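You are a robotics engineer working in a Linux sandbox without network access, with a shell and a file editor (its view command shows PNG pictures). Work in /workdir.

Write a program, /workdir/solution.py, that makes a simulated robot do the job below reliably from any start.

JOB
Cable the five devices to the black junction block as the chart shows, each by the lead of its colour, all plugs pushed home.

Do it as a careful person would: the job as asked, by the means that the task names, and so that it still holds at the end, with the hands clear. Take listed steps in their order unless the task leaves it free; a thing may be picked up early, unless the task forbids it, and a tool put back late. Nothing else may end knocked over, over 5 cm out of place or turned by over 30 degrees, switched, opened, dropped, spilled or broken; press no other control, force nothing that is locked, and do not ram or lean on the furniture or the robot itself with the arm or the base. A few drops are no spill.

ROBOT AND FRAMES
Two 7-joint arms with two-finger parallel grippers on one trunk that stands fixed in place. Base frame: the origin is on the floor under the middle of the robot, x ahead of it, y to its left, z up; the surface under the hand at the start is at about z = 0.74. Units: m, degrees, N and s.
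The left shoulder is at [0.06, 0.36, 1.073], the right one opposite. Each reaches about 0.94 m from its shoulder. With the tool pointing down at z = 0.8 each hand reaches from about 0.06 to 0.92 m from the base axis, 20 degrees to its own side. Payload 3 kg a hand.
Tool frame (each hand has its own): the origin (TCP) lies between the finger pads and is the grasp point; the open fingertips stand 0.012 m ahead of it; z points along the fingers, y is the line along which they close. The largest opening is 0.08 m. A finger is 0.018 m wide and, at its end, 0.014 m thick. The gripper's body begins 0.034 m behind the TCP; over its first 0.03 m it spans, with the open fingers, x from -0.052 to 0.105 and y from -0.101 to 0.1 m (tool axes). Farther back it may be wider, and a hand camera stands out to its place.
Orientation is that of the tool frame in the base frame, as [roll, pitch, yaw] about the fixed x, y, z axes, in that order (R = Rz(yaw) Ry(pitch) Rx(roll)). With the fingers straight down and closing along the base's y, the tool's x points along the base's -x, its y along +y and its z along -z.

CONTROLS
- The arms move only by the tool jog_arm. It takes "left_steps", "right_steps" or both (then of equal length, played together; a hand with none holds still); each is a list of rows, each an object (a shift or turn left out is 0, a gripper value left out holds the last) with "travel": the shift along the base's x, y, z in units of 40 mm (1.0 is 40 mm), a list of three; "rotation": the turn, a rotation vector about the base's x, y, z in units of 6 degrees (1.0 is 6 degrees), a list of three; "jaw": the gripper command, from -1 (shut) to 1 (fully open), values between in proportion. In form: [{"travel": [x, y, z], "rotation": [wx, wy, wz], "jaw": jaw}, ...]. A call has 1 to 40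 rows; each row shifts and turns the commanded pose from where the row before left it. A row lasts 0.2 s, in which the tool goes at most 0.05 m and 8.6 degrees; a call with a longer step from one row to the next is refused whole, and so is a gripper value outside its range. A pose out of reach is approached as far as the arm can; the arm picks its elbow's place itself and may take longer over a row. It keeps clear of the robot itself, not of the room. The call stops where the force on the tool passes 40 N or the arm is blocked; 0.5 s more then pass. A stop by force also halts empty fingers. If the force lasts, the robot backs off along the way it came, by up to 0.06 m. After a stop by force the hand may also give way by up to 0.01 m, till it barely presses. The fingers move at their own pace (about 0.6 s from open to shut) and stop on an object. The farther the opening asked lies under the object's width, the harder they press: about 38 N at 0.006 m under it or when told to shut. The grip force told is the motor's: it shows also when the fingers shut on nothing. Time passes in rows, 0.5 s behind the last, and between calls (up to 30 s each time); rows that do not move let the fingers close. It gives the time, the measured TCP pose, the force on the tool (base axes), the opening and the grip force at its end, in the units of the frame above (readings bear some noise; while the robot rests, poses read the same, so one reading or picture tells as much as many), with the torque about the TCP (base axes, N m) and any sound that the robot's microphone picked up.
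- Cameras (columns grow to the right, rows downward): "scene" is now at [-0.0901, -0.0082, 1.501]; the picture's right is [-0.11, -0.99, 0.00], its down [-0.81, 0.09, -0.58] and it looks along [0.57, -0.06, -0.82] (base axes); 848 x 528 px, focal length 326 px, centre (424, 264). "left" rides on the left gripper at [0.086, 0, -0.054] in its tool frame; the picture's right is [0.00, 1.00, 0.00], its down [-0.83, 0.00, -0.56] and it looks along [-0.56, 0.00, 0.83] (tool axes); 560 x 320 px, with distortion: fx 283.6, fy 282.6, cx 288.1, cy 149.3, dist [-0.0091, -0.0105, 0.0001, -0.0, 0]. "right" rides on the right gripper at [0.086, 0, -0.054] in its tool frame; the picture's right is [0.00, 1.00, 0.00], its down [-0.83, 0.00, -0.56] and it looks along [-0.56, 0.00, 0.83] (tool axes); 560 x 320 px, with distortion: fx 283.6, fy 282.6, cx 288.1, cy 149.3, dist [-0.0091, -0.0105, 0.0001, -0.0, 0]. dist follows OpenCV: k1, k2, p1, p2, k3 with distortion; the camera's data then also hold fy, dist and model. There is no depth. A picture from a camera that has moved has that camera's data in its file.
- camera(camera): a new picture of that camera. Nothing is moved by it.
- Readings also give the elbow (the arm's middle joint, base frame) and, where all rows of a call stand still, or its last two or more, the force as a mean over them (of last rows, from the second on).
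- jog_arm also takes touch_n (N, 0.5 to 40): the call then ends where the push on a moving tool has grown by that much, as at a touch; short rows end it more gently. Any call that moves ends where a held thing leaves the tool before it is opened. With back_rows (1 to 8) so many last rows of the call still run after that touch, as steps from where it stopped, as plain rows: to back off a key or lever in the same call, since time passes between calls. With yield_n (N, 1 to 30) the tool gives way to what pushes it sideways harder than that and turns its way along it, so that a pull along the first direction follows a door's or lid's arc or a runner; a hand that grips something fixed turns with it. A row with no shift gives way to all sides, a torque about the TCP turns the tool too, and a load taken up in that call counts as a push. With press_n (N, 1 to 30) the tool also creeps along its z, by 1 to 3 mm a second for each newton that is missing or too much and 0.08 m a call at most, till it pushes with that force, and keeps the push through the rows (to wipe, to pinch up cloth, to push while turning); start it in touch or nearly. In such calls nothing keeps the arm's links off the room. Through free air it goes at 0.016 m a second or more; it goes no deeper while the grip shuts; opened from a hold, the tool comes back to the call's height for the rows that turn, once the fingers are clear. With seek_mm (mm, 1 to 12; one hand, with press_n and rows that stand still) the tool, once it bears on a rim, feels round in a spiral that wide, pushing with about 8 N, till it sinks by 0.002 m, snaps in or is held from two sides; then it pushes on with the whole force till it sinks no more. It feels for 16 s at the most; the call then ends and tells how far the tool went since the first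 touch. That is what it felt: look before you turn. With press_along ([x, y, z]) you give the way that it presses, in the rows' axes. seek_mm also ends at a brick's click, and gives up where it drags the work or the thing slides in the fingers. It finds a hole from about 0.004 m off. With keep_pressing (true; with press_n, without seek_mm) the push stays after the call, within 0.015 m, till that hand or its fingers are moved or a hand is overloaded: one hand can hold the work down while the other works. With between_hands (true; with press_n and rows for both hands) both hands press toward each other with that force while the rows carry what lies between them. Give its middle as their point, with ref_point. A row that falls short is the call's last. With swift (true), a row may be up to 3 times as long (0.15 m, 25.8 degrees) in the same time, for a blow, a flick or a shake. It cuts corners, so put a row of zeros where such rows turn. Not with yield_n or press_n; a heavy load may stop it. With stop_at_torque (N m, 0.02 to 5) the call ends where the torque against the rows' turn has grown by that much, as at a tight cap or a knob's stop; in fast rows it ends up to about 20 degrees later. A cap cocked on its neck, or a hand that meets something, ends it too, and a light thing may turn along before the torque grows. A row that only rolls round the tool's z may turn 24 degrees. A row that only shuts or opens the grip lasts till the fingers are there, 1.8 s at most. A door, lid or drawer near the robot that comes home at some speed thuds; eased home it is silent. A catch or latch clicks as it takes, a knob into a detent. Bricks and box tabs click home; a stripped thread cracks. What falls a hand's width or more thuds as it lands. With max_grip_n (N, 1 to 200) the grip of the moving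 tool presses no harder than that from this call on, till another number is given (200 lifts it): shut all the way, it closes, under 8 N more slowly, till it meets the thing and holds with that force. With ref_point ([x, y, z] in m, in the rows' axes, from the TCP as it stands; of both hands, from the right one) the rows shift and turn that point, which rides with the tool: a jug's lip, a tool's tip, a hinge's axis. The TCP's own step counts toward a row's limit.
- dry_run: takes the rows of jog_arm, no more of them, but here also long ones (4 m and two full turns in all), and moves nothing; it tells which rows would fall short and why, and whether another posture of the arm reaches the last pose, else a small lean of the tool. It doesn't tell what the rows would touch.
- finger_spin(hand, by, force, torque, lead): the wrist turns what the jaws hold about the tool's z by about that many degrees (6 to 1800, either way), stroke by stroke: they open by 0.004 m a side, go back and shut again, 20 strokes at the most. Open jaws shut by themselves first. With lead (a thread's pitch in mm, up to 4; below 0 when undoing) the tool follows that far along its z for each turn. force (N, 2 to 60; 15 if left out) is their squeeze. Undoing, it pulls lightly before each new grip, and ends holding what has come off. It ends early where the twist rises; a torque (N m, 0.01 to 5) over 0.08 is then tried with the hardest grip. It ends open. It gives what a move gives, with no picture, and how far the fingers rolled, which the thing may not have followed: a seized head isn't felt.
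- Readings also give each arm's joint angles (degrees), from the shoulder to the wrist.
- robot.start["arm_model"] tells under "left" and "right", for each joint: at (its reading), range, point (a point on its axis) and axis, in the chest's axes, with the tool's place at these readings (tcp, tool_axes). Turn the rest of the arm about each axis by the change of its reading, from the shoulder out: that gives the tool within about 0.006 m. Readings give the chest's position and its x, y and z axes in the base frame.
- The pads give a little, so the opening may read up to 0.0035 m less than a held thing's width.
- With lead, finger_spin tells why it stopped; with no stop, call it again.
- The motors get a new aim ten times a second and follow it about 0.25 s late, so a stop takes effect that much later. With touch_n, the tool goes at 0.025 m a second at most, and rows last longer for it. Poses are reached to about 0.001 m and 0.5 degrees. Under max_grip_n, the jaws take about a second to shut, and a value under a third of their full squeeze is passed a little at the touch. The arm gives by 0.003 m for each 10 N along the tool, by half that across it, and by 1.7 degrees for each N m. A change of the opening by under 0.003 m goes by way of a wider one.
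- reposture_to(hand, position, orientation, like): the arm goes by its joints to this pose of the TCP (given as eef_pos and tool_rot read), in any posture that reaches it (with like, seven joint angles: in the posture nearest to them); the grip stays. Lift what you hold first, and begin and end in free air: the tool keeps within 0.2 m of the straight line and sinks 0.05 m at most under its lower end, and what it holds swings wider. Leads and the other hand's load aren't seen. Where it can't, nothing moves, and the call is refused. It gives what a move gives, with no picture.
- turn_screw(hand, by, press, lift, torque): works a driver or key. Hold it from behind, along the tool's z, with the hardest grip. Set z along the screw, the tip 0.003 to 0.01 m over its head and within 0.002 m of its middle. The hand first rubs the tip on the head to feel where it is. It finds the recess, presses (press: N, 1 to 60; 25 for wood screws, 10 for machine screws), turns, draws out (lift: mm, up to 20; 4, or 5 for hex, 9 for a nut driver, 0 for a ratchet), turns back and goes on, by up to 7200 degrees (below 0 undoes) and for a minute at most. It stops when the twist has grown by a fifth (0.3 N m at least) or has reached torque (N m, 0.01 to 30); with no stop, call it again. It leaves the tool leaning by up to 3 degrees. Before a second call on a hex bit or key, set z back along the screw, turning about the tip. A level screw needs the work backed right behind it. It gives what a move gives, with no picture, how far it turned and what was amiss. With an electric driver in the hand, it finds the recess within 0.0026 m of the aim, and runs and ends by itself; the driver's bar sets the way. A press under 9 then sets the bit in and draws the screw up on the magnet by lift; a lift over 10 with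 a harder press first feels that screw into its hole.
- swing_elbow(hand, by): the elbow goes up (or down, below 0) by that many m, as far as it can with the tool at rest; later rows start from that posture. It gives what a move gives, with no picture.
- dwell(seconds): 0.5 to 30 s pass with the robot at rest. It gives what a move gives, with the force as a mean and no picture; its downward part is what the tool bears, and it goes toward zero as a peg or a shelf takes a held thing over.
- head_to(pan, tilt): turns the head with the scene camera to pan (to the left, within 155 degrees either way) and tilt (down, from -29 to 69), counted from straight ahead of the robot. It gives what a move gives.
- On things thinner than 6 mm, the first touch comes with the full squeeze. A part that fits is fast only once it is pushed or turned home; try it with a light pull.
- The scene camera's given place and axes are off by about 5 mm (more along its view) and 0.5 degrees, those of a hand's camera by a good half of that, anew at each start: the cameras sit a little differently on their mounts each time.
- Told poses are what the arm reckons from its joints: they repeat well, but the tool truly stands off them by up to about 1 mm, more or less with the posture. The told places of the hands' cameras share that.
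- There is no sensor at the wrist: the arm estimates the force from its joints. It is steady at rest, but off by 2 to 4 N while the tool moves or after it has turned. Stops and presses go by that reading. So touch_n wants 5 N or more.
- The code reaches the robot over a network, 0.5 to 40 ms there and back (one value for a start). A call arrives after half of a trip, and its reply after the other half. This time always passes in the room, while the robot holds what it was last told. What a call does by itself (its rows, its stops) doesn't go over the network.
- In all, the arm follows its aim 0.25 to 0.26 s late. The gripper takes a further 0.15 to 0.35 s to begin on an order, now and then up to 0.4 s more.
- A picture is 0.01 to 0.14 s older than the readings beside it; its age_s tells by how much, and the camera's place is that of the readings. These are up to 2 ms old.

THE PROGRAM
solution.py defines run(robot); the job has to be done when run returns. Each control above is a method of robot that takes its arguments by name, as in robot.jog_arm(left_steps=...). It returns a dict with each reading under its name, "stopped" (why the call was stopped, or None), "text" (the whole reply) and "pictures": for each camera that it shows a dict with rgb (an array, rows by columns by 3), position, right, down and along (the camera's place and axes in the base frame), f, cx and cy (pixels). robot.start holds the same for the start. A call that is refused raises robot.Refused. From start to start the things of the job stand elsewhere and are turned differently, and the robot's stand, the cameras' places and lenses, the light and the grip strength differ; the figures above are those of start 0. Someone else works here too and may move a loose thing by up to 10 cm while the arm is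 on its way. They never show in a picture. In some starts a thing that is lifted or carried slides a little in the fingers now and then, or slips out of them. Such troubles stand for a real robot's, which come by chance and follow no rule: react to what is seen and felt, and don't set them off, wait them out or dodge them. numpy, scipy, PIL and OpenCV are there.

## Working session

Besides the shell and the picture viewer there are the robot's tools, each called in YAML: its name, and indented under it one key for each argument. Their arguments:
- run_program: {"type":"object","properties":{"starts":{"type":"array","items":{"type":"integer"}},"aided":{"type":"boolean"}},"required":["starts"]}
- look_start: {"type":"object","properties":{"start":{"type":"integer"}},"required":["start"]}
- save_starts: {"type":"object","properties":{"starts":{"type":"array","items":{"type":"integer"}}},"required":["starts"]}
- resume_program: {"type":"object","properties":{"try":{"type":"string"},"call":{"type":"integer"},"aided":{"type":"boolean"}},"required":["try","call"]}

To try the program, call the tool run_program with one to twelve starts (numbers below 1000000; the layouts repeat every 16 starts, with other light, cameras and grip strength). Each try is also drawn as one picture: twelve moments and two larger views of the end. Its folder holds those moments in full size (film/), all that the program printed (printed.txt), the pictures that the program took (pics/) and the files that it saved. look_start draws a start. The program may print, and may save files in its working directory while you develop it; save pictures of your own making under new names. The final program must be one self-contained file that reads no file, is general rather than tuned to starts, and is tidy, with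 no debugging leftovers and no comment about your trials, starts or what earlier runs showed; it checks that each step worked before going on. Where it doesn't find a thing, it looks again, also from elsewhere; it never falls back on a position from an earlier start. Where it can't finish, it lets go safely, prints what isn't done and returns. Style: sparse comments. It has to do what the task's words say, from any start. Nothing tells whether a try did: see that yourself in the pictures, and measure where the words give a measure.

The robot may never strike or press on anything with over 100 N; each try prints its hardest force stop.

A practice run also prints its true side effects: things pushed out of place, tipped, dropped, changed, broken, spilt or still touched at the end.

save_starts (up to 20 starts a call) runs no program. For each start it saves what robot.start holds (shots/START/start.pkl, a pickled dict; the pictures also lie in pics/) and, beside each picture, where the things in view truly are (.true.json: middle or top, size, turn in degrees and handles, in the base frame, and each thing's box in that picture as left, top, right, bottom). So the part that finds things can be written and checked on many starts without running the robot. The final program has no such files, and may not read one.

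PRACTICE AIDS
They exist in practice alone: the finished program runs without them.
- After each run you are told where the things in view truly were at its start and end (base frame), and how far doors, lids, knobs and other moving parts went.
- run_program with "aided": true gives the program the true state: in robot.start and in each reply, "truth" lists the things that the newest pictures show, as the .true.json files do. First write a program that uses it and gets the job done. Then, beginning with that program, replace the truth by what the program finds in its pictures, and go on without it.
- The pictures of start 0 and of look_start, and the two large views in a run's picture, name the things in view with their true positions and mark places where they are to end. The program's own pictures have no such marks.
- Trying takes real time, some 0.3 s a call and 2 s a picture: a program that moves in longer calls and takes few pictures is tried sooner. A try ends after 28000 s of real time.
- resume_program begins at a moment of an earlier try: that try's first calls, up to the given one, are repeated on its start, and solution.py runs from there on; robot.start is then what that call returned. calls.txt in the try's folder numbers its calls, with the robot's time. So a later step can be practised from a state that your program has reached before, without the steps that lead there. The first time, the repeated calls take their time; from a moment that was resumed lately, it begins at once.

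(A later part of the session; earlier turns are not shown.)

```bash
cd /workdir && ls && cat build.sh && cat exp1.py && cat devtail.py
```

```text
__pycache__
build.sh
close.py
dev.py
devtail.py
exp1.py
lg.sh
lib0.py
mont.py
pics
runs
shots
solution.py
src
start0
t_c.py
t_c2.py
t_col.py
t_j.py
t_jb.py
t_p.py
t_pad.py
t_ring.py
t_s.py
t_tri.py
tmp
tools.py
#!/bin/bash
cd /workdir
cat src/*.py > solution.py
if [ "$1" != final ]; then cat devtail.py >> solution.py; fi
python -m py_compile solution.py && wc -l solution.py


def run(robot):
    global PINCH_EDGE
    j = Job(robot); j.learn_layout(); j.survey(0)
    hand = 'right'
    plug = min((p for p in j.loose if p.colour == 'purple'), key=lambda p: p.pos[1]); socket = j.socket_for(plug)
    def find():
        d, u = j.row.depth(plug.pos), j.row.side(plug.pos)
        j.arms.move({hand: [j.raised(hand), (plug.pos + 0.112 * UP, tool_rot(plug.yaw + 90, 4), OPEN)], 'left': [j.parked('left')]})
        b = Bench(j.look(hand), j.row, (d - 0.09, d + 0.09), (u - 0.09, u + 0.09))
        return b, b.plugs(['purple'])[0]
    for edge, roll, lean, force in ((0.0112, 0, 20, 12), (0.0095, 0, 20, 12), (0.008, 0, 20, 12), (0.0092, 5, 20, 12), (0.0078, 5, 20, 12), (0.0095, 0, 20, 30), (0.0095, 0, 30, 12), (0.0085, 5, 30, 12)):
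        PINCH_EDGE = edge
        b, plug = find()
        g = min((g for g in end_grasps(plug, Surroundings(b, plug, [])) if g.lean == lean), key=lambda g: g.cost)
        g.rot = Rotation.from_rotvec(np.cross(UP, plug.way) * roll, degrees=True).as_matrix() @ g.rot
        j.arms.move({hand: [(*g.pose(0.06), g.opening), g.pose(0.015)]}); j.lower(hand, g.pose())
        dz = j.arms.pose(hand)[0][2] - g.pos[2]
        n = [j.arms.move({hand: [0.0]}, max_grip_n=force)]
        if not n[0]: n.append(j.arms.move({hand: [0.0]}, max_grip_n=force))
        w = j.arms.width(hand)
        ok = j.arms.move({hand: [g.pose(0.03), (g.pos + 0.03 * UP - 0.07 * j.row.ahead, g.rot), g.pose(0.03), g.pose(0.003)]}, step=0.04)
        _log('PINCH', edge, roll, lean, force, 'dz %.4f' % dz, n, w, ok, j.arms.width(hand), str(j.arms.now['stopped'])[:18])
        j.arms.move({hand: [g.opening]})
    j.survey(0)
    plug = min((p for p in j.loose if p.colour == 'yellow'), key=lambda p: p.pos[1])
    j.tug(j.socket_for(plug)); j.survey(0)
    c = j.choose()
    j.attempt(*c); j.survey(0)
    if not c[2].home:
        c = j.choose(); j.attempt(*c); j.survey(0)
    j.check_row(); j.withdraw()
    if c[2].home:
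        j.retest(c[2]); j.withdraw()
    _log('end', j.arms.now['time_s'], j.arms.sounds)


import pickle as _pk, time as _time
np.set_printoptions(precision=3, suppress=True, linewidth=200)
_LOG = []
def _log(*a):
    with open('log.txt', 'a') as f: print(*a, file=f)
def _d(j, p): return 'd%.3f u%.3f' % (j.row.depth(p), j.row.side(p))
_N = [0]
def _wrap(cls, name, after):
    f = getattr(cls, name)
    def g(self, *a, **k):
        r = f(self, *a, **k); after(self, r, *a, **k); return r
    setattr(cls, name, g)
def _look(self, v, cam):
    _N[0] += 1; _pk.dump(vars(v), open('v%03d.pkl' % _N[0], 'wb'))
_wrap(Arms, 'look', _look)
def _move(self, ok, paths, *a, **k):
    if not ok and not (k.get('touch_n') == 20 or (len(paths) == 2 and not self.now['stopped'])):
        _log('    move', list(paths), k, 'ok' if ok else 'SHORT', self.now.get('heard'), str(self.now['stopped'])[:110], [(self.pose(h)[0], self.joints(h).round()) for h in paths] if not k else '')
_wrap(Arms, 'move', _move)
_wrap(Arms, 'reposture', lambda s, r, h, *a: _log('    reposture', h, r, s.joints(h).round(), s.now['time_s']))
_wrap(Arms, 'can_follow', lambda s, r, paths: r or _log('    cannot follow', list(paths)[0], list(paths.values())[0][1][0], round(yaw_of(-list(paths.values())[0][1][1][:, 0]))))
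def _sv(j, r, v):
    _log('T%.0f survey v%d' % (j.arms.now['time_s'], _N[0]), ' '.join('%s(%.0f,%.0f,%.0f|%.2f)' % (p.colour[:2], 1000 * j.row.depth(p.pos), 1000 * j.row.side(p.pos), p.yaw, p.score) for p in j.loose))
    _pk.dump((vars(j.row), j.mount, [vars(s) for s in j.sockets]), open('state%03d.pkl' % _N[0], 'wb'))
_wrap(Job, 'survey', _sv)
_wrap(Job, 'choose', lambda j, r: _log('  choose', r and (r[0], r[1].colour, _d(j, r[1].pos), 'to %.3f' % r[2].side, r[3].kind, round(r[3].yaw), round(float(r[3].cost), 2))))
_wrap(Job, 'close_look', lambda j, r, h, p, *a: _log('  close v%d' % _N[0], r and ('off', ((r[0].pos - p.pos) * 1000).round(1), round(float(r[0].score), 2), r[1].kind, r[1].lean, 'z%.4f' % r[1].pos[2], round(float(r[1].cost), 2))))
_wrap(Job, 'take', lambda j, r, h, g: _log('  take', r, 'w', g.width, 'z%.4f' % j.arms.pose(h)[0][2]))
_wrap(Job, 'put_down', lambda j, r, h, g, path: _log('  put', r, _d(j, j.arms.pose(h)[0]), 'z%.4f' % j.arms.pose(h)[0][2]))
_wrap(Job, 'push_home', lambda j, r, h, seat: _log('  push', r, ((j.arms.pose(h)[0] - seat[0]) * 1000).round(1), 'w', j.arms.width(h), j.arms.now.get('heard'), str(j.arms.now['stopped'])[:70], j.arms.joints(h).round()))
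_wrap(Job, 'learn_layout', lambda j, r: _log('layout', r, j.row and j.row.centre, {h: (m * 1000).round(1) for h, m in j.mount.items()}, j.arms.now['time_s']))
_wrap(Job, 'tug', lambda j, r, s: _log('  tugged', s.colour, '%.3f' % s.side))
_wrap(Job, 'retest', lambda j, r, s: _log('  retested', s.colour, '%.3f' % s.side, s.home, s.doubtful))
_wrap(Job, 'check_row', lambda j, r: _log('  check_row v%d' % _N[0], [s.colour for s in j.sockets if s.doubtful]))
_wrap(Job, 'work', lambda j, r: print('time', j.arms.now['time_s'], 'home', sum(s.home for s in j.sockets), 'cpu', round(_time.process_time())))
_wrap(Arms, 'call', lambda s, r, name, **k: r.get('heard') not in (None, 'snap', []) and _log('    HEARD', r.get('heard'), name))
```

```bash
cd /workdir && cat src/d_job.py
```

```text
EASY_JOINTS = (0.0, 0.0, 0.0, 125.0, 0.0, 60.0, 0.0)
OPEN = 0.08


class Job:
    def __init__(self, robot):
        self.arms = Arms(robot)
        self.mount = {hand: np.zeros(3) for hand in HANDS}
        self.row, self.sockets, self.ends = None, [], {}
        self.benches, self.loose = {}, []
        self.scan_shift = 0.0
        self.setbacks = collections.Counter()

    def look(self, hand):
        return correct(self.arms.look(hand), self.mount[hand])

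    def clear(self, pos, rot, opening):
        return not collides(pos, rot, opening, self.row, self.sockets)

    def near_hand(self, pos):
        return "left" if self.row.side(pos) > 0 else "right"

    def mate(self, socket):
        return next(s for s in self.ends[socket.colour] if s is not socket)

    @staticmethod
    def parked(hand):
        return np.array([0.42, 0.6 * SIDE[hand], 1.08]), tool_rot(0, 0), OPEN

    def raised(self, hand, height=0.1):
        pos, rot = self.arms.aim[hand]
        back = np.clip(0.06 - self.row.depth(pos), 0, 0.2 * height)
        return pos + max(TABLE + height - pos[2], 0) * UP - back * self.row.ahead, rot

    def withdraw(self, variant=0):
        """Both hands up to where they overlook the bench, in an easy posture."""
        depth, side, z = ((0.19, 0.3, 1.055), (0.16, 0.2, 1.02), (0.21, 0.42, 1.08))[variant % 3]
        poses = {hand: (self.row.at(depth, side * SIDE[hand], z), tool_rot(0, -15), OPEN) for hand in HANDS}
        self.arms.move({hand: [self.raised(hand), poses[hand]] for hand in HANDS})
        for hand in HANDS:
            if not self.arms.is_at(hand, poses[hand], 0.02) or np.abs(self.arms.joints(hand) - EASY_JOINTS).max() > 90:
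                if self.arms.pose(hand)[0][2] < 1.0:
                    self.arms.move({hand: [self.raised(hand, 0.28)]})
                self.arms.reposture(hand, poses[hand], EASY_JOINTS)
        if min(map(self.arms.width, HANDS)) < OPEN - 0.003:
            self.arms.move({hand: [OPEN] for hand in HANDS})

    def scan_row(self):
        views = {hand: [] for hand in HANDS}
        for sides in ((0.32, 0.0), (0.16, -0.16), (0.0, -0.32)):
            self.arms.move({hand: [(self.rough_row.at(0.065, side + self.scan_shift, TABLE + 0.13), tool_rot(self.rough_row.yaw, 13), OPEN)]
                            for hand, side in zip(HANDS, sides)})
            for hand in HANDS:
                views[hand].append(self.arms.look(hand))
        return views

    def measure_sockets(self):
        views = self.scan_row()
        for hand in HANDS:
            self.mount[hand] = mount_error(views[hand] + [View(self.arms.robot.start["pictures"][hand])])
            for view in views[hand]:
                correct(view, self.mount[hand])
        rows = fit_row(views, self.row)
        sockets = find_sockets(views, rows) if rows else []
        if sorted(s.on_block for s in sockets) != [False] * 5 + [True] * 5:
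            return False
        self.row, self.sockets = rows["left"], sockets
        return True

    def learn_chart(self, scene):
        height, width = scene.rgb.shape[:2]
        upper = scene.rgb[:height // 2 + 20, width // 5:-width // 5]
        self.ends = read_chart(cv2.resize(upper, None, fx=1.5, fy=1.5, interpolation=cv2.INTER_CUBIC), self.sockets)
        for hand, depth, side in (("left", 0.13, 0.03), ("right", 0.13, -0.1), ("left", 0.08, 0.15)):
            if not self.ends:
                self.withdraw()
                self.arms.move({hand: [(self.row.at(depth, side, 1.17), tool_rot(0, 32))], OTHER[hand]: [self.parked(OTHER[hand])]})
                self.ends = read_chart(cv2.rotate(self.look(hand).rgb, cv2.ROTATE_180), self.sockets)
        for colour, pair in (self.ends or {}).items():
            for socket in pair:
                socket.colour = colour
        return bool(self.ends)

    def learn_layout(self):
        for pan, tilt, self.scan_shift in ((0, 48, 0.0), (10, 44, 0.025), (-10, 52, -0.025)):
            self.arms.move({hand: [self.parked(hand)] for hand in HANDS})
            self.arms.note(self.arms.call("head_to", pan=pan, tilt=tilt))
            scene = self.arms.look("scene")
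            self.row = self.rough_row = find_block(scene)
            if self.row:
                if self.measure_sockets() and self.learn_chart(scene):
                    return True
                self.withdraw()
        return False

    def is_loose(self, plug):
        return not any(s.home and s.colour == plug.colour and self.row.depth(plug.pos) < 0.025
                       and abs(self.row.side(plug.pos) - s.side) < 0.04 and abs(plug.way @ self.row.left) < 0.6 for s in self.sockets)

    def survey(self, variant):
        """Finds the loose plugs. Returns the colours of which it sees more than there should be."""
        self.withdraw(variant)
        self.benches = {hand: Bench(self.look(hand), self.row, (0, 0.31), sorted((-0.07 * SIDE[hand], 0.66 * SIDE[hand]))) for hand in HANDS}
        found = [p for p in distinct([p for bench in self.benches.values() for p in bench.plugs()]) if self.is_loose(p)]
        self.loose, surplus = [], []
        for colour, pair in self.ends.items():
            same = [p for p in found if p.colour == colour and p.score > 0.55]
            wanted = sum(not s.home for s in pair)
            self.loose += same[:wanted]
            if any(p.score > 0.68 for p in same[wanted:]):
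                surplus.append(colour)
        return surplus

    def socket_for(self, plug):
        free = sorted((s for s in self.ends[plug.colour] if not s.home), key=lambda s: s.side)
        mates = [p for p in self.loose if p.colour == plug.colour and p is not plug]
        leftward = plug.pos - mates[0].pos if mates else plug.way
        return free[-1] if leftward @ self.row.left > 0 else free[0]

    def order_cost(self, plug, socket):
        """Block ends and near leads first, and no loop over a plug that still lies loose."""
        mate = self.mate(socket)
        low, high = sorted((socket.side, mate.side if mate.home else socket.side))
        cost = 0.2 + max(abs(low), abs(high)) if mate.home else 6 * self.row.depth(plug.pos) + (0.5 if socket.on_block else 3.0)
        for other in self.loose:
            if other.colour != plug.colour and low - 0.06 < self.row.side(other.pos) < high + 0.06:
                cost += np.interp(self.row.depth(other.pos), (0.12, 0.2, 0.26) if mate.home else (0.08, 0.13, 0.17), (3, 2, 0))
        return cost

    def options(self, plug, socket, bench, others):
        around = Surroundings(bench, plug, [p for p in others if p is not plug])
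        options = [g for g in (*side_grasps(plug, around), *end_grasps(plug, around)) if self.clear(*g.pose(), g.opening)]
        for grasp in options:
            grasp.cost += 0.8 * self.setbacks[socket, grasp.kind]
        return sorted(options, key=lambda g: g.cost)

    def hover(self, plug, grasp):
        poses = [(plug.pos + 0.112 * UP - back * heading(grasp.yaw), tool_rot(grasp.yaw, lean), OPEN)
                 for back, lean in ((0.0, 4), (0.03, 8), (0.05, 14), (0.07, 20))]
        return next((pose for pose in poses if self.clear(*pose)), poses[-1])

    def seat(self, hand, socket, reach, rise, lean):
        """The hand's pose when a plug is home whose tip lies `reach` ahead of the TCP and `rise` under it."""
        return socket.place[hand] - (reach - NOSE_IN) * self.row.ahead + rise * UP, tool_rot(self.row.yaw, lean)

    def carry_path(self, hand, plug, grasp, socket):
        offset = grasp.pos - plug.pos
        pos, rot = self.seat(hand, socket, TIP - offset @ plug.way, offset[2], grasp.lean)
        path = [grasp.pose(0.045)]
        if abs(grasp.yaw) > 120:
            path.append((path[0][0], tool_rot(np.sign(grasp.yaw) * 90, grasp.lean)))
        return path + [(pos - back * self.row.ahead + up * UP, rot) for back, up in ((0.075, 0.032), (0.035, 0.008), (0.019, 0), (0, 0))]

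    def free_spot(self, plug, socket):
        """A place nearby where the plug would lie clear of the other leads, and that few of them bar."""
        bench = self.benches[self.near_hand(plug.pos)]
        around = Surroundings(bench, plug, [p for p in self.loose if np.linalg.norm(p.pos - plug.pos) > 0.012])
        taken = (around.height > 0) & (cv2.dilate(bench.shares[plug.colour], disc(5)) < 0.3)
        room = cv2.distanceTransform((~taken & bench.seen).astype(np.uint8), cv2.DIST_L2, 3) / 1000
        spots = bench.points[::6, ::6]
        shift, depth, side = spots - plug.pos, self.row.depth(spots), self.row.side(spots)
        barred = cv2.blur(taken.astype(np.float32), (7, 7))
        crossed = np.mean([bench.read(barred, plug.pos + part * shift) for part in np.linspace(0.1, 1, 20)], 0)
        base = (4 + 40 * crossed) * np.linalg.norm(shift, axis=2) + 4 * np.maximum(-shift @ plug.way, 0)
        base += 100 * np.maximum(0.13 - depth, 0) + 10 * np.maximum(depth - 0.2, 0) + 20 * np.maximum(0.37 - spots[..., 0], 0)
        base += 50 * np.maximum(np.abs(side) - 0.52, 0)
        if self.mate(socket).home:
            base += 100 * np.maximum(np.hypot(depth - 0.03, side - self.mate(socket).side) - 0.45, 0)
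        best = np.inf, None
        for turn in (0, -20, 20, -40, 40):
            way = heading(plug.yaw + turn)
            lack = np.max([need - bench.read(room, spots + along * way) for along, need in ((-0.03, 0.012), (-0.003, 0.034), (0.025, 0.016))], 0)
            cost = base + 40 * np.maximum(lack, 0) + 100 * np.maximum(lack - 0.015, 0) + abs(turn) / 100 + 3 * max(-way @ self.row.ahead, 0)
            if cost.min() < best[0]:
                best = cost.min(), Plug(plug.colour, spots[np.unravel_index(cost.argmin(), cost.shape)], plug.yaw + turn)
        return best[1]

    def shift_path(self, plug, grasp, spot):
        turn = Rotation.from_euler("z", spot.yaw - plug.yaw, degrees=True).as_matrix()
        pos, rot = spot.pos + turn @ (grasp.pos - plug.pos), turn @ grasp.rot
        if not self.clear(pos, rot, grasp.opening):
            rot = grasp.rot
        away = 0.012 * self.row.ahead * (self.row.depth(plug.pos) < 0.06)
        return [(grasp.pos + 0.022 * UP - away, grasp.rot), (pos + 0.022 * UP, rot), (pos + 0.01 * UP, rot), (pos, rot)]

    def onward_path(self, hand, plug, grasp, socket):
        return self.carry_path(hand, plug, grasp, socket) if grasp.final else self.shift_path(plug, grasp, self.free_spot(plug, socket))

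    def reaches(self, hand, path):
        return self.arms.can_follow({hand: path, OTHER[hand]: [self.parked(OTHER[hand])]})

    def choose(self):
        """The next plug to take, with its socket, its grasp and a hand that reaches."""
        choices = []
        for plug in self.loose:
            socket = self.socket_for(plug)
            best = {}
            for grasp in self.options(plug, socket, self.benches[self.near_hand(plug.pos)], self.loose):
                best.setdefault((grasp.kind, round(wrap(grasp.yaw - plug.yaw) / 100)), grasp)
            for grasp, hand in itertools.product((g for g in best.values() if g.cost < 4), HANDS):
                across = max(-SIDE[hand] * ((plug.pos + socket.pos)[1] / 2 if grasp.final else plug.pos[1]), 0)
                cost = self.order_cost(plug, socket) + 0.3 * grasp.cost + 0.4 * max(grasp.cost - 2.2, 0) + 2 * across
                if across < 0.45:
                    choices.append((cost, hand, plug, socket, grasp))
        for _, hand, plug, socket, grasp in sorted(choices, key=lambda c: c[0])[:24]:
            if self.reaches(hand, [self.hover(plug, grasp), grasp.pose()] + self.onward_path(hand, plug, grasp, socket)):
                return hand, plug, socket, grasp
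        return None

    def close_look(self, hand, plug, socket, planned):
        """Finds the plug again from just above it, and settles the grasp."""
        self.arms.move({hand: [self.hover(plug, planned)], OTHER[hand]: [self.parked(OTHER[hand])]})
        if not self.arms.is_at(hand, self.hover(plug, planned), 0.02):
            return None
        depth, side = self.row.depth(plug.pos), self.row.side(plug.pos)
        bench = Bench(self.look(hand), self.row, (depth - 0.08, depth + 0.08), (side - 0.08, side + 0.08))
        seen = [p for p in bench.plugs() if self.is_loose(p)]
        same = [p for p in seen if p.colour == plug.colour and np.linalg.norm(p.pos - plug.pos) < 0.025 and p.way @ plug.way > 0.9]
        if not same:
            return None
        options = self.options(same[0], socket, bench, [p for p in seen if p.score > 0.6])
        for grasp in [g for g in options if abs(wrap(g.yaw - planned.yaw)) < 45][:4]:
            if grasp.kind == planned.kind or self.reaches(hand, [grasp.pose()] + self.onward_path(hand, same[0], grasp, socket)):
                return same[0], grasp
        return None

    def take(self, hand, grasp):
        """Comes down, shuts the fingers and checks the width. Lets go again if it is wrong."""
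        move = self.arms.move
        for _ in range(2):
            if move({hand: [(*grasp.pose(0.06), grasp.opening), grasp.pose(0.02)] if self.arms.width(hand) > grasp.opening + 0.004 else [grasp.pose(0.02)]}):
                break
        else:
            return False
        self.lower(hand, grasp.pose())
        if not self.arms.is_at(hand, grasp.pose(), 0.0065):
            return False
        grasp.pos = self.arms.pose(hand)[0]
        any(move({hand: [0.0]}, max_grip_n=12 if grasp.kind == "ends" else 200) for _ in range(3))
        grasp.width = self.arms.width(hand)
        if not grasp.holds(grasp.width):
            move({hand: [grasp.opening]})
        return grasp.holds(grasp.width)

    def lower(self, hand, pose):
        for touch in (6, 9):
            self.arms.move({hand: [pose]}, step=0.008, touch_n=touch)
            if self.arms.is_at(hand, pose, 0.003):
                break

    def put_down(self, hand, grasp, path):
        """True if the lead was still held when it came down."""
        holding = lambda: self.arms.width(hand) > 0.7 * Grasp.WIDTHS[grasp.kind][0]
        if not self.arms.move({hand: path[:-1]}, step=0.03) and holding() and "left the tool" in str(self.arms.now["stopped"]):
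            self.arms.move({hand: [0.0] + path[-3:-1]}, step=0.03)
        held = holding()
        if held:
            pos, rot = self.arms.aim[hand]
            self.lower(hand, (np.append(pos[:2], path[-1][0][2]), rot))
        self.arms.move({hand: [grasp.opening]})
        return held

    def push_home(self, hand, seat):
        """Pushes the held plug in, feeling for the hole if need be. True once its catch has snapped."""
        pos, rot = seat
        ahead, sounds = self.row.ahead, self.arms.sounds
        snaps = sounds["snap"]
        home = lambda: sounds["snap"] > snaps and (pos - self.arms.pose(hand)[0]) @ ahead < 0.007
        self.arms.move({hand: [(pos + 0.008 * ahead, rot)]}, step=0.003, touch_n=20)
        for spiral in (6, 10):
            if home() or self.arms.width(hand) < 0.009:
                break
            pops = sounds["pop"]
            self.arms.move({hand: [(pos - 0.015 * ahead, rot)]}, step=0.01)
            snaps, sounds["pop"] = sounds["snap"], pops
            self.arms.note(self.arms.call("jog_arm", **{hand + "_steps": [{}] * 5}, press_n=18, seek_mm=spiral, press_along=list(ahead)))
        return home()

    def finish(self, hand, plug, grasp, socket, seat):
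        """Pushes the plug home and lets go; if that fails, lays it down for another grasp."""
        socket.home = seat is not None and self.push_home(hand, seat)
        socket.doubtful = False
        if socket.home:
            self.arms.move({hand: [0.03]})
        elif self.arms.width(hand) > 0.009:
            pos, rot = self.arms.aim[hand]
            depth = self.row.depth(pos)
            out = [(pos - max(back - depth, 0) * self.row.ahead + up * UP, rot) for back, up in ((0.05, 0), (0.11, max(TABLE + 0.08 - pos[2], 0)))]
            self.put_down(hand, grasp, out + self.shift_path(plug, grasp, self.free_spot(plug, socket))[1:])
        return socket.home

    def attempt(self, hand, plug, socket, grasp):
        closer = self.close_look(hand, plug, socket, grasp)
        if closer is None:
            self.setbacks[socket, grasp.kind] += 0.5
            return
        plug, grasp = closer
        if not self.take(hand, grasp):
            self.setbacks[socket, grasp.kind] += 1
            return
        path = self.onward_path(hand, plug, grasp, socket)
        if grasp.final:
            carried = self.arms.move({hand: path[:-1]}) and grasp.holds(self.arms.width(hand))
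            self.setbacks[socket, "final"] += 0.4 * (not self.finish(hand, plug, grasp, socket, path[-1] if carried else None))
        else:
            self.setbacks[socket, grasp.kind] += 0.3 if self.put_down(hand, grasp, path) else 0.7

    def tug(self, socket):
        """Draws a lead out by its cable when its plug can't be seen or taken."""
        mate = self.mate(socket)
        plug = next((p for p in self.loose if p.colour == socket.colour and self.socket_for(p) is socket), None)
        spots = [spot for hand, bench in self.benches.items() for spot in bench.cable(socket.colour) if self.near_hand(spot.pos) == hand]
        spots = [s for s in spots if not (mate.home and np.linalg.norm(s.pos - mate.pos) < 0.16)]
        if not spots:
            return
        outward = lambda spot: np.linalg.norm(spot.pos - mate.pos) if mate.home else np.sign(socket.side - mate.side) * self.row.side(spot.pos)
        end = (plug or max(spots, key=outward)).pos
        choices = []
        for spot in sorted(spots, key=lambda s: np.linalg.norm(s.pos - end))[:14]:
            around = Surroundings(self.benches[self.near_hand(spot.pos)], spot, self.loose)
            inward = spot.way * np.sign(spot.way @ (spot.pos - end) + 1e-6)
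            shift = 0.04 * inward - np.clip(0.17 - self.row.depth(end), -0.11, 0.11) * self.row.ahead
            shift -= np.clip(self.row.depth(spot.pos + shift) - 0.27, 0, None) * -self.row.ahead
            tried = self.setbacks[socket, tuple(np.round(spot.pos / 0.03))]
            for grasp, hand in itertools.product(cable_grasps(spot, around), HANDS):
                across = max(-SIDE[hand] * spot.pos[1], 0)
                if self.clear(*grasp.pose(), grasp.opening) and across < 0.4:
                    choices.append((grasp.cost + 8 * np.linalg.norm(spot.pos - end) + 3 * across + tried, hand, spot, grasp, shift))
        for _, hand, spot, grasp, shift in sorted(choices, key=lambda c: c[0])[:16]:
            path = [grasp.pose(0.015)] + [(grasp.pos + shift + up * UP, grasp.rot) for up in (0.015, 0.008, 0.002)]
            if self.clear(*path[-1], grasp.opening) and self.reaches(hand, [grasp.pose(0.1), grasp.pose()] + path):
                self.setbacks[socket, tuple(np.round(spot.pos / 0.03))] += 1
                self.arms.move({hand: [grasp.pose(0.1)], OTHER[hand]: [self.parked(OTHER[hand])]})
                if self.take(hand, grasp) and self.put_down(hand, grasp, path):
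                    for kind in Grasp.WIDTHS:
                        self.setbacks[socket, kind] /= 2
                return

    def retest(self, socket):
        """Takes a plug that may have come loose and pushes it in anew; marks its socket as open if it is gone."""
        hand = self.near_hand(socket.pos)
        pos, rot = self.seat(hand, socket, TIP + 0.004, 0.006, 20)
        grasp = Grasp("final", pos, self.row.yaw, 20, 0.03, 0)
        self.arms.move({hand: [self.raised(hand), (pos + 0.09 * UP - 0.04 * self.row.ahead, rot)], OTHER[hand]: [self.raised(OTHER[hand]), self.parked(OTHER[hand])]})
        if self.take(hand, grasp):
            lying = Plug(socket.colour, self.row.at(0.13, socket.side, TABLE + RADIUS), self.row.yaw)
            grasp.pos = lying.pos + 0.008 * UP - 0.004 * self.row.ahead
            self.finish(hand, lying, grasp, socket, (pos, rot))
        else:
            self.setbacks[socket, "retest"] += 1
            gone = grasp.width is not None and grasp.width < 0.009
            socket.home, socket.doubtful = not gone, not gone and self.setbacks[socket, "retest"] < 3

    def check_row(self):
        """Casts doubt on every socket that looks empty from close by."""
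        views = [correct(view, self.mount[hand]) for hand, own in self.scan_row().items() for view in own]
        for socket in self.sockets:
            socket.doubtful |= socket.home and socket.looks_empty(views)

    def work(self):
        sounds = self.arms.sounds
        stuck = 0
        for _ in range(60):
            surplus = self.survey(stuck)
            if sounds.pop("pop", 0):
                for socket in self.sockets:
                    socket.doubtful = socket.home
            waiting = [s for s in self.sockets if not s.home]
            if not waiting and not any(s.doubtful for s in self.sockets):
                self.check_row()
                if not any(s.doubtful for s in self.sockets):
                    break
            doubtful = [s for s in self.sockets if s.doubtful and (s.colour in surplus or not waiting)]
            for socket in doubtful:
                self.retest(socket)
                self.withdraw()
            choice = None if doubtful else self.choose()
            stuck = 0 if choice or doubtful else stuck + 1
            if choice:
                self.attempt(*choice)
            elif stuck > 8:
                break
            elif stuck > 1 or (stuck and self.loose):
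                self.tug(waiting[stuck % len(waiting)])
        self.withdraw()


def run(robot):
    job = Job(robot)
    if not job.learn_layout():
        print("Not done: the sockets or the chart could not be made out.")
        return
    job.work()
    for socket in job.sockets:
        if not socket.home or socket.doubtful:
            print(f"Not done: the {socket.colour} lead's {'block' if socket.on_block else 'device'} end.")
```

```bash
cd /workdir && cat src/b_zgrasp.py src/c_arms.py src/a_geom.py
```

```text
TIP = 0.034
NOSE_IN = 0.0115


def hand_shape(opening):
    """Points on the fingers, and on the rest of the hand, in the tool's frame."""
    fingers = [(x, side * (opening / 2 + y), z) for x in (-0.009, 0.009) for side in (1, -1)
               for y, z in ((0, 0.012), (0.014, 0.012), (0, -0.01), (0.016, -0.01), (0.012, -0.022), (0.028, -0.022))]
    body = [(x, y, z) for x in (-0.022, 0.0, 0.028) for y in np.arange(-0.1, 0.101, 0.01) for z in (-0.034, -0.1)]
    boxes = [(x, y, z) for x, z in ((-0.052, -0.046), (-0.052, -0.085), (0.06, -0.04), (0.094, -0.048)) for y in (-0.018, 0, 0.018)]
    return np.array(fingers), np.array(body + boxes)


def collides(pos, rot, opening, row, sockets):
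    fingers, rest = (pos + part @ rot.T for part in hand_shape(opening))
    points = np.vstack([fingers, rest])
    depth, side, height = row.depth(points), row.side(points), points[:, 2] - TABLE
    sides = [s.side for s in sockets]
    along_row = (side < max(sides) + 0.05) & (side > min(sides) - 0.05)
    hit = along_row & (((depth < 0.002) & (height < 0.083)) | ((depth < -0.0095) & (height < 0.225)))
    for socket in sockets:
        if socket.home:
            hit |= (np.abs(side - socket.side) < 0.01) & (height < np.interp(depth, (0.04, 0.05, 0.08, 0.081), (0.051, 0.046, 0.04, -1)))
    return bool(hit.any() or rest[:, 2].min() < TABLE + 0.016)


class Grasp:
    """A way to take a lead. With a final one its plug can be pushed in; the other kinds only serve to move it."""

    WIDTHS = {"final": (0.0122, 0.0156), "side": (0.011, 0.018), "ends": (0.024, 0.058), "cable": (0.0015, 0.008)}

    def __init__(self, kind, pos, yaw, lean, opening, cost):
        self.kind, self.pos, self.yaw, self.lean, self.opening, self.cost = kind, pos, wrap(yaw), lean, opening, cost
        self.rot = tool_rot(yaw, lean)
        self.final = kind == "final"
        self.width = None

    def pose(self, above=0.0):
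        return self.pos + above * UP, self.rot

    def holds(self, width):
        return self.WIDTHS[self.kind][0] < width < self.WIDTHS[self.kind][1]


def tip_drop(lean):
    """How far the fingers' lowest corner lies under the TCP."""
    return 0.012 * np.cos(np.radians(lean)) + 0.009 * np.sin(np.radians(lean))


class Surroundings:
    """How high other leads lie around a plug, in mm."""

    def __init__(self, bench, plug, others):
        self.bench = bench
        offset = bench.points - plug.pos
        along, across = offset @ plug.way, np.abs(offset @ plug.left)
        own = (along > -0.075) & (along < TIP + 0.006) & (across < np.interp(along, (-0.075, -0.022), (0.02, 0.012)))
        tinted = {colour: bench.shares[colour] > 0.5 for colour in TINTS}
        lying = np.any([mask & ~(own & (colour == plug.colour)) for colour, mask in tinted.items()], 0)
        # Dark patches count as the black lead only if they reach beyond the shadows under the others.
        dark = cv2.morphologyEx((bench.shares["black"] > 0.7).astype(np.uint8), cv2.MORPH_OPEN, disc(3)) > 0
        dark &= ~(own & ((along > 0.008) | (plug.colour == "black")))
        shaded = own | (cv2.dilate(np.any(list(tinted.values()), 0).astype(np.uint8), disc(11)) > 0)
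        count, labels = cv2.connectedComponents(dark.astype(np.uint8))
        lying |= dark & (np.bincount(labels[~shaded & (bench.shares["black"] > 0.9)], minlength=count) > 20)[labels]
        self.height = 5 * cv2.morphologyEx(lying.astype(np.float32), cv2.MORPH_OPEN, np.ones((2, 2)))
        for other in others:
            outline = [other.pos + a * other.way + b * other.left for a, b in
                       ((-0.014, -0.008), (0.025, -0.008), (TIP, -0.005), (TIP, 0.005), (0.025, 0.008), (-0.014, 0.008))]
            cv2.fillPoly(self.height, [bench.pixel(np.array(outline)).astype(np.int32)], 15)

    def amounts(self, centre, yaw, along, across, above=0):
        """Square centimetres covered higher than that, to the left and to the right of a line."""
        strips = [grid(centre, heading(yaw), heading(yaw + turn), np.arange(*along, 0.001), np.arange(*across, 0.001)) for turn in (90, -90)]
        return np.array([(self.bench.read(self.height, strip) > above + 1).sum() / 100 for strip in strips])


def side_grasps(plug, around):
    """Fingers beside the plug. If they come down askew, the plug turns as they shut."""
    crossed = around.amounts(plug.pos, plug.yaw, (-0.016, 0.026), (0, 0.014)).min() > 0.15
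    for kind, turn, lean, shifts, base in (("final", 0, 20, (-0.003, -0.007), 2.0 * crossed), ("side", 0, 4, (0, -0.006, 0.007, 0.014), 1.0),
                                           ("side", 0, 24, (0,), 1.2), ("side", 180, 4, (0, 0.007), 1.3)):
        for shift, skew in itertools.product(shifts, (0, 12, 24) if kind == "final" else (0, 20, 38)):
            yaw = wrap(plug.yaw + turn)
            yaw -= np.clip(yaw, -skew, skew)
            opening = 0.027 + 0.0004 * skew
            centre = plug.pos * [1, 1, 0] + TABLE * UP + shift * plug.way
            under = lambda start, end, above=0: around.amounts(centre, yaw, (-0.012, 0.012), (start, end), above).sum()
            cost = base + skew / 40 + 20 * abs(shift - shifts[0]) + 3 * under(0, opening / 2 + 0.016, 10) + 2 * under(0, 0.006)
            over_cable = under(0.006, opening / 2 + 0.015) > 0.15
            gap = 0.0048 if over_cable else 0.0012
            yield Grasp(kind, centre + (gap + tip_drop(lean)) * UP, yaw, lean, opening, cost + 0.3 * over_cable)


PINCH_EDGE = 0.0112


def end_grasps(plug, around):
    """Fingertips on the plug's nose and on its back, above the cable: this fits in close to the devices."""
    for turn, skew, (lean, short) in itertools.product((90, -90), (0, 10, 20), ((12, 0), (20, 0), (26, 0.002), (30, 0.004))):
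        yaw = wrap(plug.yaw + turn)
        yaw -= np.clip(yaw, -skew, skew)
        centre = plug.pos * [1, 1, 0] + TABLE * UP + 0.009 * plug.way
        cost = 1.6 + lean / 100 + skew / 20 + abs(yaw) / 300 + 1.5 * around.amounts(centre, yaw, (-0.01, 0.012), (0.016, 0.048), 10).sum()
        rise = PINCH_EDGE + 0.012 / np.cos(np.radians(lean)) - short * np.tan(np.radians(lean))
        yield Grasp("ends", centre - short * heading(yaw) + rise * UP, yaw, lean, 0.066, cost)


def cable_grasps(spot, around):
    clutter = around.amounts(spot.pos, spot.yaw, (-0.015, 0.015), (0, 0.03)).sum()
    for turn, skew, lean in itertools.product((0, 180), (0, 25, 45), (4, 22)):
        yaw = wrap(spot.yaw + turn)
        yaw -= np.clip(yaw, -skew, skew)
        pos = spot.pos * [1, 1, 0] + (TABLE + 0.0003 + tip_drop(lean)) * UP
        yield Grasp("cable", pos, yaw, lean, 0.024 + 0.0004 * skew, clutter + skew / 50 + lean / 100 + abs(yaw) / 300)


class Arms:
    """Moves the hands along paths and keeps the latest readings.

    A path lists poses (position, rotation, and optionally an opening to take on the way) and bare openings.
    """

    def __init__(self, robot):
        self.robot = robot
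        self.now = robot.start
        self.aim = {hand: self.pose(hand) for hand in HANDS}
        self.sounds = collections.Counter()

    def call(self, name, **arguments):
        reply = getattr(self.robot, name)(**arguments)
        self.sounds.update(sound for sound in ("snap", "pop") if sound in str(reply.get("heard")))
        return reply

    def pose(self, hand):
        rot = Rotation.from_euler("xyz", self.now[hand + "_tool_rot"], degrees=True)
        return np.array(self.now[hand + "_eef_pos"], float), rot.as_matrix()

    def width(self, hand):
        return self.now[hand + "_width"]

    def joints(self, hand):
        return np.array(self.now[hand + "_joint angles"])

    def rows(self, hand, path, step):
        pos, rot = self.aim[hand]
        rows = []
        for item in path:
            if np.isscalar(item):
                rows.append({"jaw": item / 0.04 - 1})
                continue
            shift = item[0] - pos
            spin = Rotation.from_matrix(item[1] @ rot.T).as_rotvec(degrees=True)
            n = int(max(np.linalg.norm(shift) / step, np.linalg.norm(spin) / (175 * max(step, 0.02)))) + 1
            jaw = {"jaw": item[2] / 0.04 - 1} if len(item) > 2 else {}
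            rows += [{"travel": list(shift / n / 0.04), "rotation": list(spin / n / 6), **jaw}] * n
            pos, rot = item[:2]
        return rows

    def calls(self, paths, step):
        plans = {hand: self.rows(hand, path, step) for hand, path in paths.items()}
        length = max(map(len, plans.values()))
        return [{hand + "_steps": (rows + [{}] * length)[first:min(first + 40, length)] for hand, rows in plans.items()}
                for first in range(0, length, 40)]

    def note(self, reply, goals=None):
        self.now = reply
        for hand in HANDS:
            pos, rot = self.pose(hand)
            goal = (goals or {}).get(hand, self.aim[hand])
            if reply["stopped"] or not self.is_at(hand, goal):
                self.aim[hand] = pos, rot
            else:
                self.aim[hand] = (pos + goal[0]) / 2, Rotation.from_matrix([rot, goal[1]]).mean().as_matrix()
        return reply

    def move(self, paths, step=0.048, **options):
        """Plays the paths together. True if every hand has arrived."""
        for steps in self.calls(paths, step):
            reply = self.call("jog_arm", **steps, **options)
            if reply["stopped"]:
                break
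        goals = {hand: item for hand, path in paths.items() for item in path if not np.isscalar(item)}
        self.note(reply, goals)
        return not reply["stopped"] and all(self.is_at(hand, goal) for hand, goal in goals.items())

    def can_follow(self, paths):
        try:
            return "fall short" not in self.call("dry_run", **self.calls(paths, 0.5)[0])["text"]
        except self.robot.Refused:
            return False

    def reposture(self, hand, pose, like):
        angles = Rotation.from_matrix(pose[1]).as_euler("xyz", degrees=True)
        try:
            self.note(self.call("reposture_to", hand=hand, position=list(pose[0]), orientation=list(angles), like=list(like)))
        except self.robot.Refused:
            return False
        self.aim[hand] = self.pose(hand)
        return self.is_at(hand, pose)

    def is_at(self, hand, goal, within=0.004):
        pos, rot = self.pose(hand)
        return np.linalg.norm(pos - goal[0]) < within and Rotation.from_matrix(rot @ goal[1].T).magnitude() < 12 * within

    def look(self, camera):
        return View(self.call("camera", camera=camera)["pictures"][camera])
import collections
import itertools

import cv2
import numpy as np
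from scipy import ndimage, optimize
from scipy.spatial.transform import Rotation

TABLE = 0.74
UP = np.array([0.0, 0.0, 1.0])
HANDS = ("left", "right")
SIDE = {"left": 1, "right": -1}
OTHER = {"left": "right", "right": "left"}


def unit(v):
    return np.asarray(v, float) / np.linalg.norm(v)


def heading(yaw):
    return np.array([np.cos(np.radians(yaw)), np.sin(np.radians(yaw)), 0.0])


def yaw_of(v):
    return float(np.degrees(np.arctan2(v[1], v[0])))


def wrap(angle):
    return (angle + 180.0) % 360.0 - 180.0


def tool_rot(yaw, lean):
    """Fingers down and leaning toward `yaw`, with the camera behind them."""
    return Rotation.from_euler("ZY", [yaw, -lean], degrees=True).as_matrix() @ np.diag([-1.0, 1.0, -1.0])


class View:
    """A picture with its camera."""

    def __init__(self, pic):
        self.rgb = np.ascontiguousarray(pic["rgb"])
        self.pos = np.array(pic["position"], float)
        self.axes = np.array([pic["right"], pic["down"], pic["along"]], float)
        self.focal = np.array([pic["f"], pic.get("fy", pic["f"])], float)
        self.centre = np.array([pic["cx"], pic["cy"]], float)
        self.k = np.array(pic.get("dist", [0.0, 0.0]), float)[:2]
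        self.hidden = np.zeros(self.rgb.shape[:2], np.uint8)

    def stretch(self, xy):
        r2 = np.minimum((xy ** 2).sum(-1, keepdims=True), 2.5)
        return 1 + self.k[0] * r2 + self.k[1] * r2 ** 2

    def project(self, points):
        c = (np.asarray(points) - self.pos) @ self.axes.T
        xy = c[..., :2] / np.maximum(c[..., 2:], 1e-4)
        return xy * self.stretch(xy) * self.focal + self.centre

    def ray(self, uv):
        seen = xy = (np.asarray(uv, float) - self.centre) / self.focal
        for _ in range(4):
            xy = seen / self.stretch(xy)
        return unit(np.append(xy, 1.0) @ self.axes)

    def sample(self, points):
        """Colours at a grid of points, and which of them the picture shows."""
        uv = self.project(points).astype(np.float32)
        rgb = cv2.remap(self.rgb, uv, None, cv2.INTER_LINEAR, borderMode=cv2.BORDER_REPLICATE)
        hidden = cv2.remap(self.hidden, uv, None, cv2.INTER_NEAREST, borderValue=1)
        return rgb.astype(np.float32), hidden == 0


def grid(origin, down, right, rows, cols):
    """Points of a plane: origin + rows[i] * down + cols[j] * right."""
    return origin + np.asarray(rows)[:, None, None] * down + np.asarray(cols)[None, :, None] * right


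def disc(size):
    return cv2.getStructuringElement(cv2.MORPH_ELLIPSE, (size, size))


def box_mean(image, r0, r1, c0, c1):
    """At each pixel, the mean over rows r0..r1 and columns c0..c1 counted from it."""
    mean = cv2.blur(image, (c1 - c0 + 1, r1 - r0 + 1), borderType=cv2.BORDER_REPLICATE)
    return ndimage.shift(mean, (-((r0 + r1 + 1) // 2), -((c0 + c1 + 1) // 2)), order=0, mode="nearest")
```

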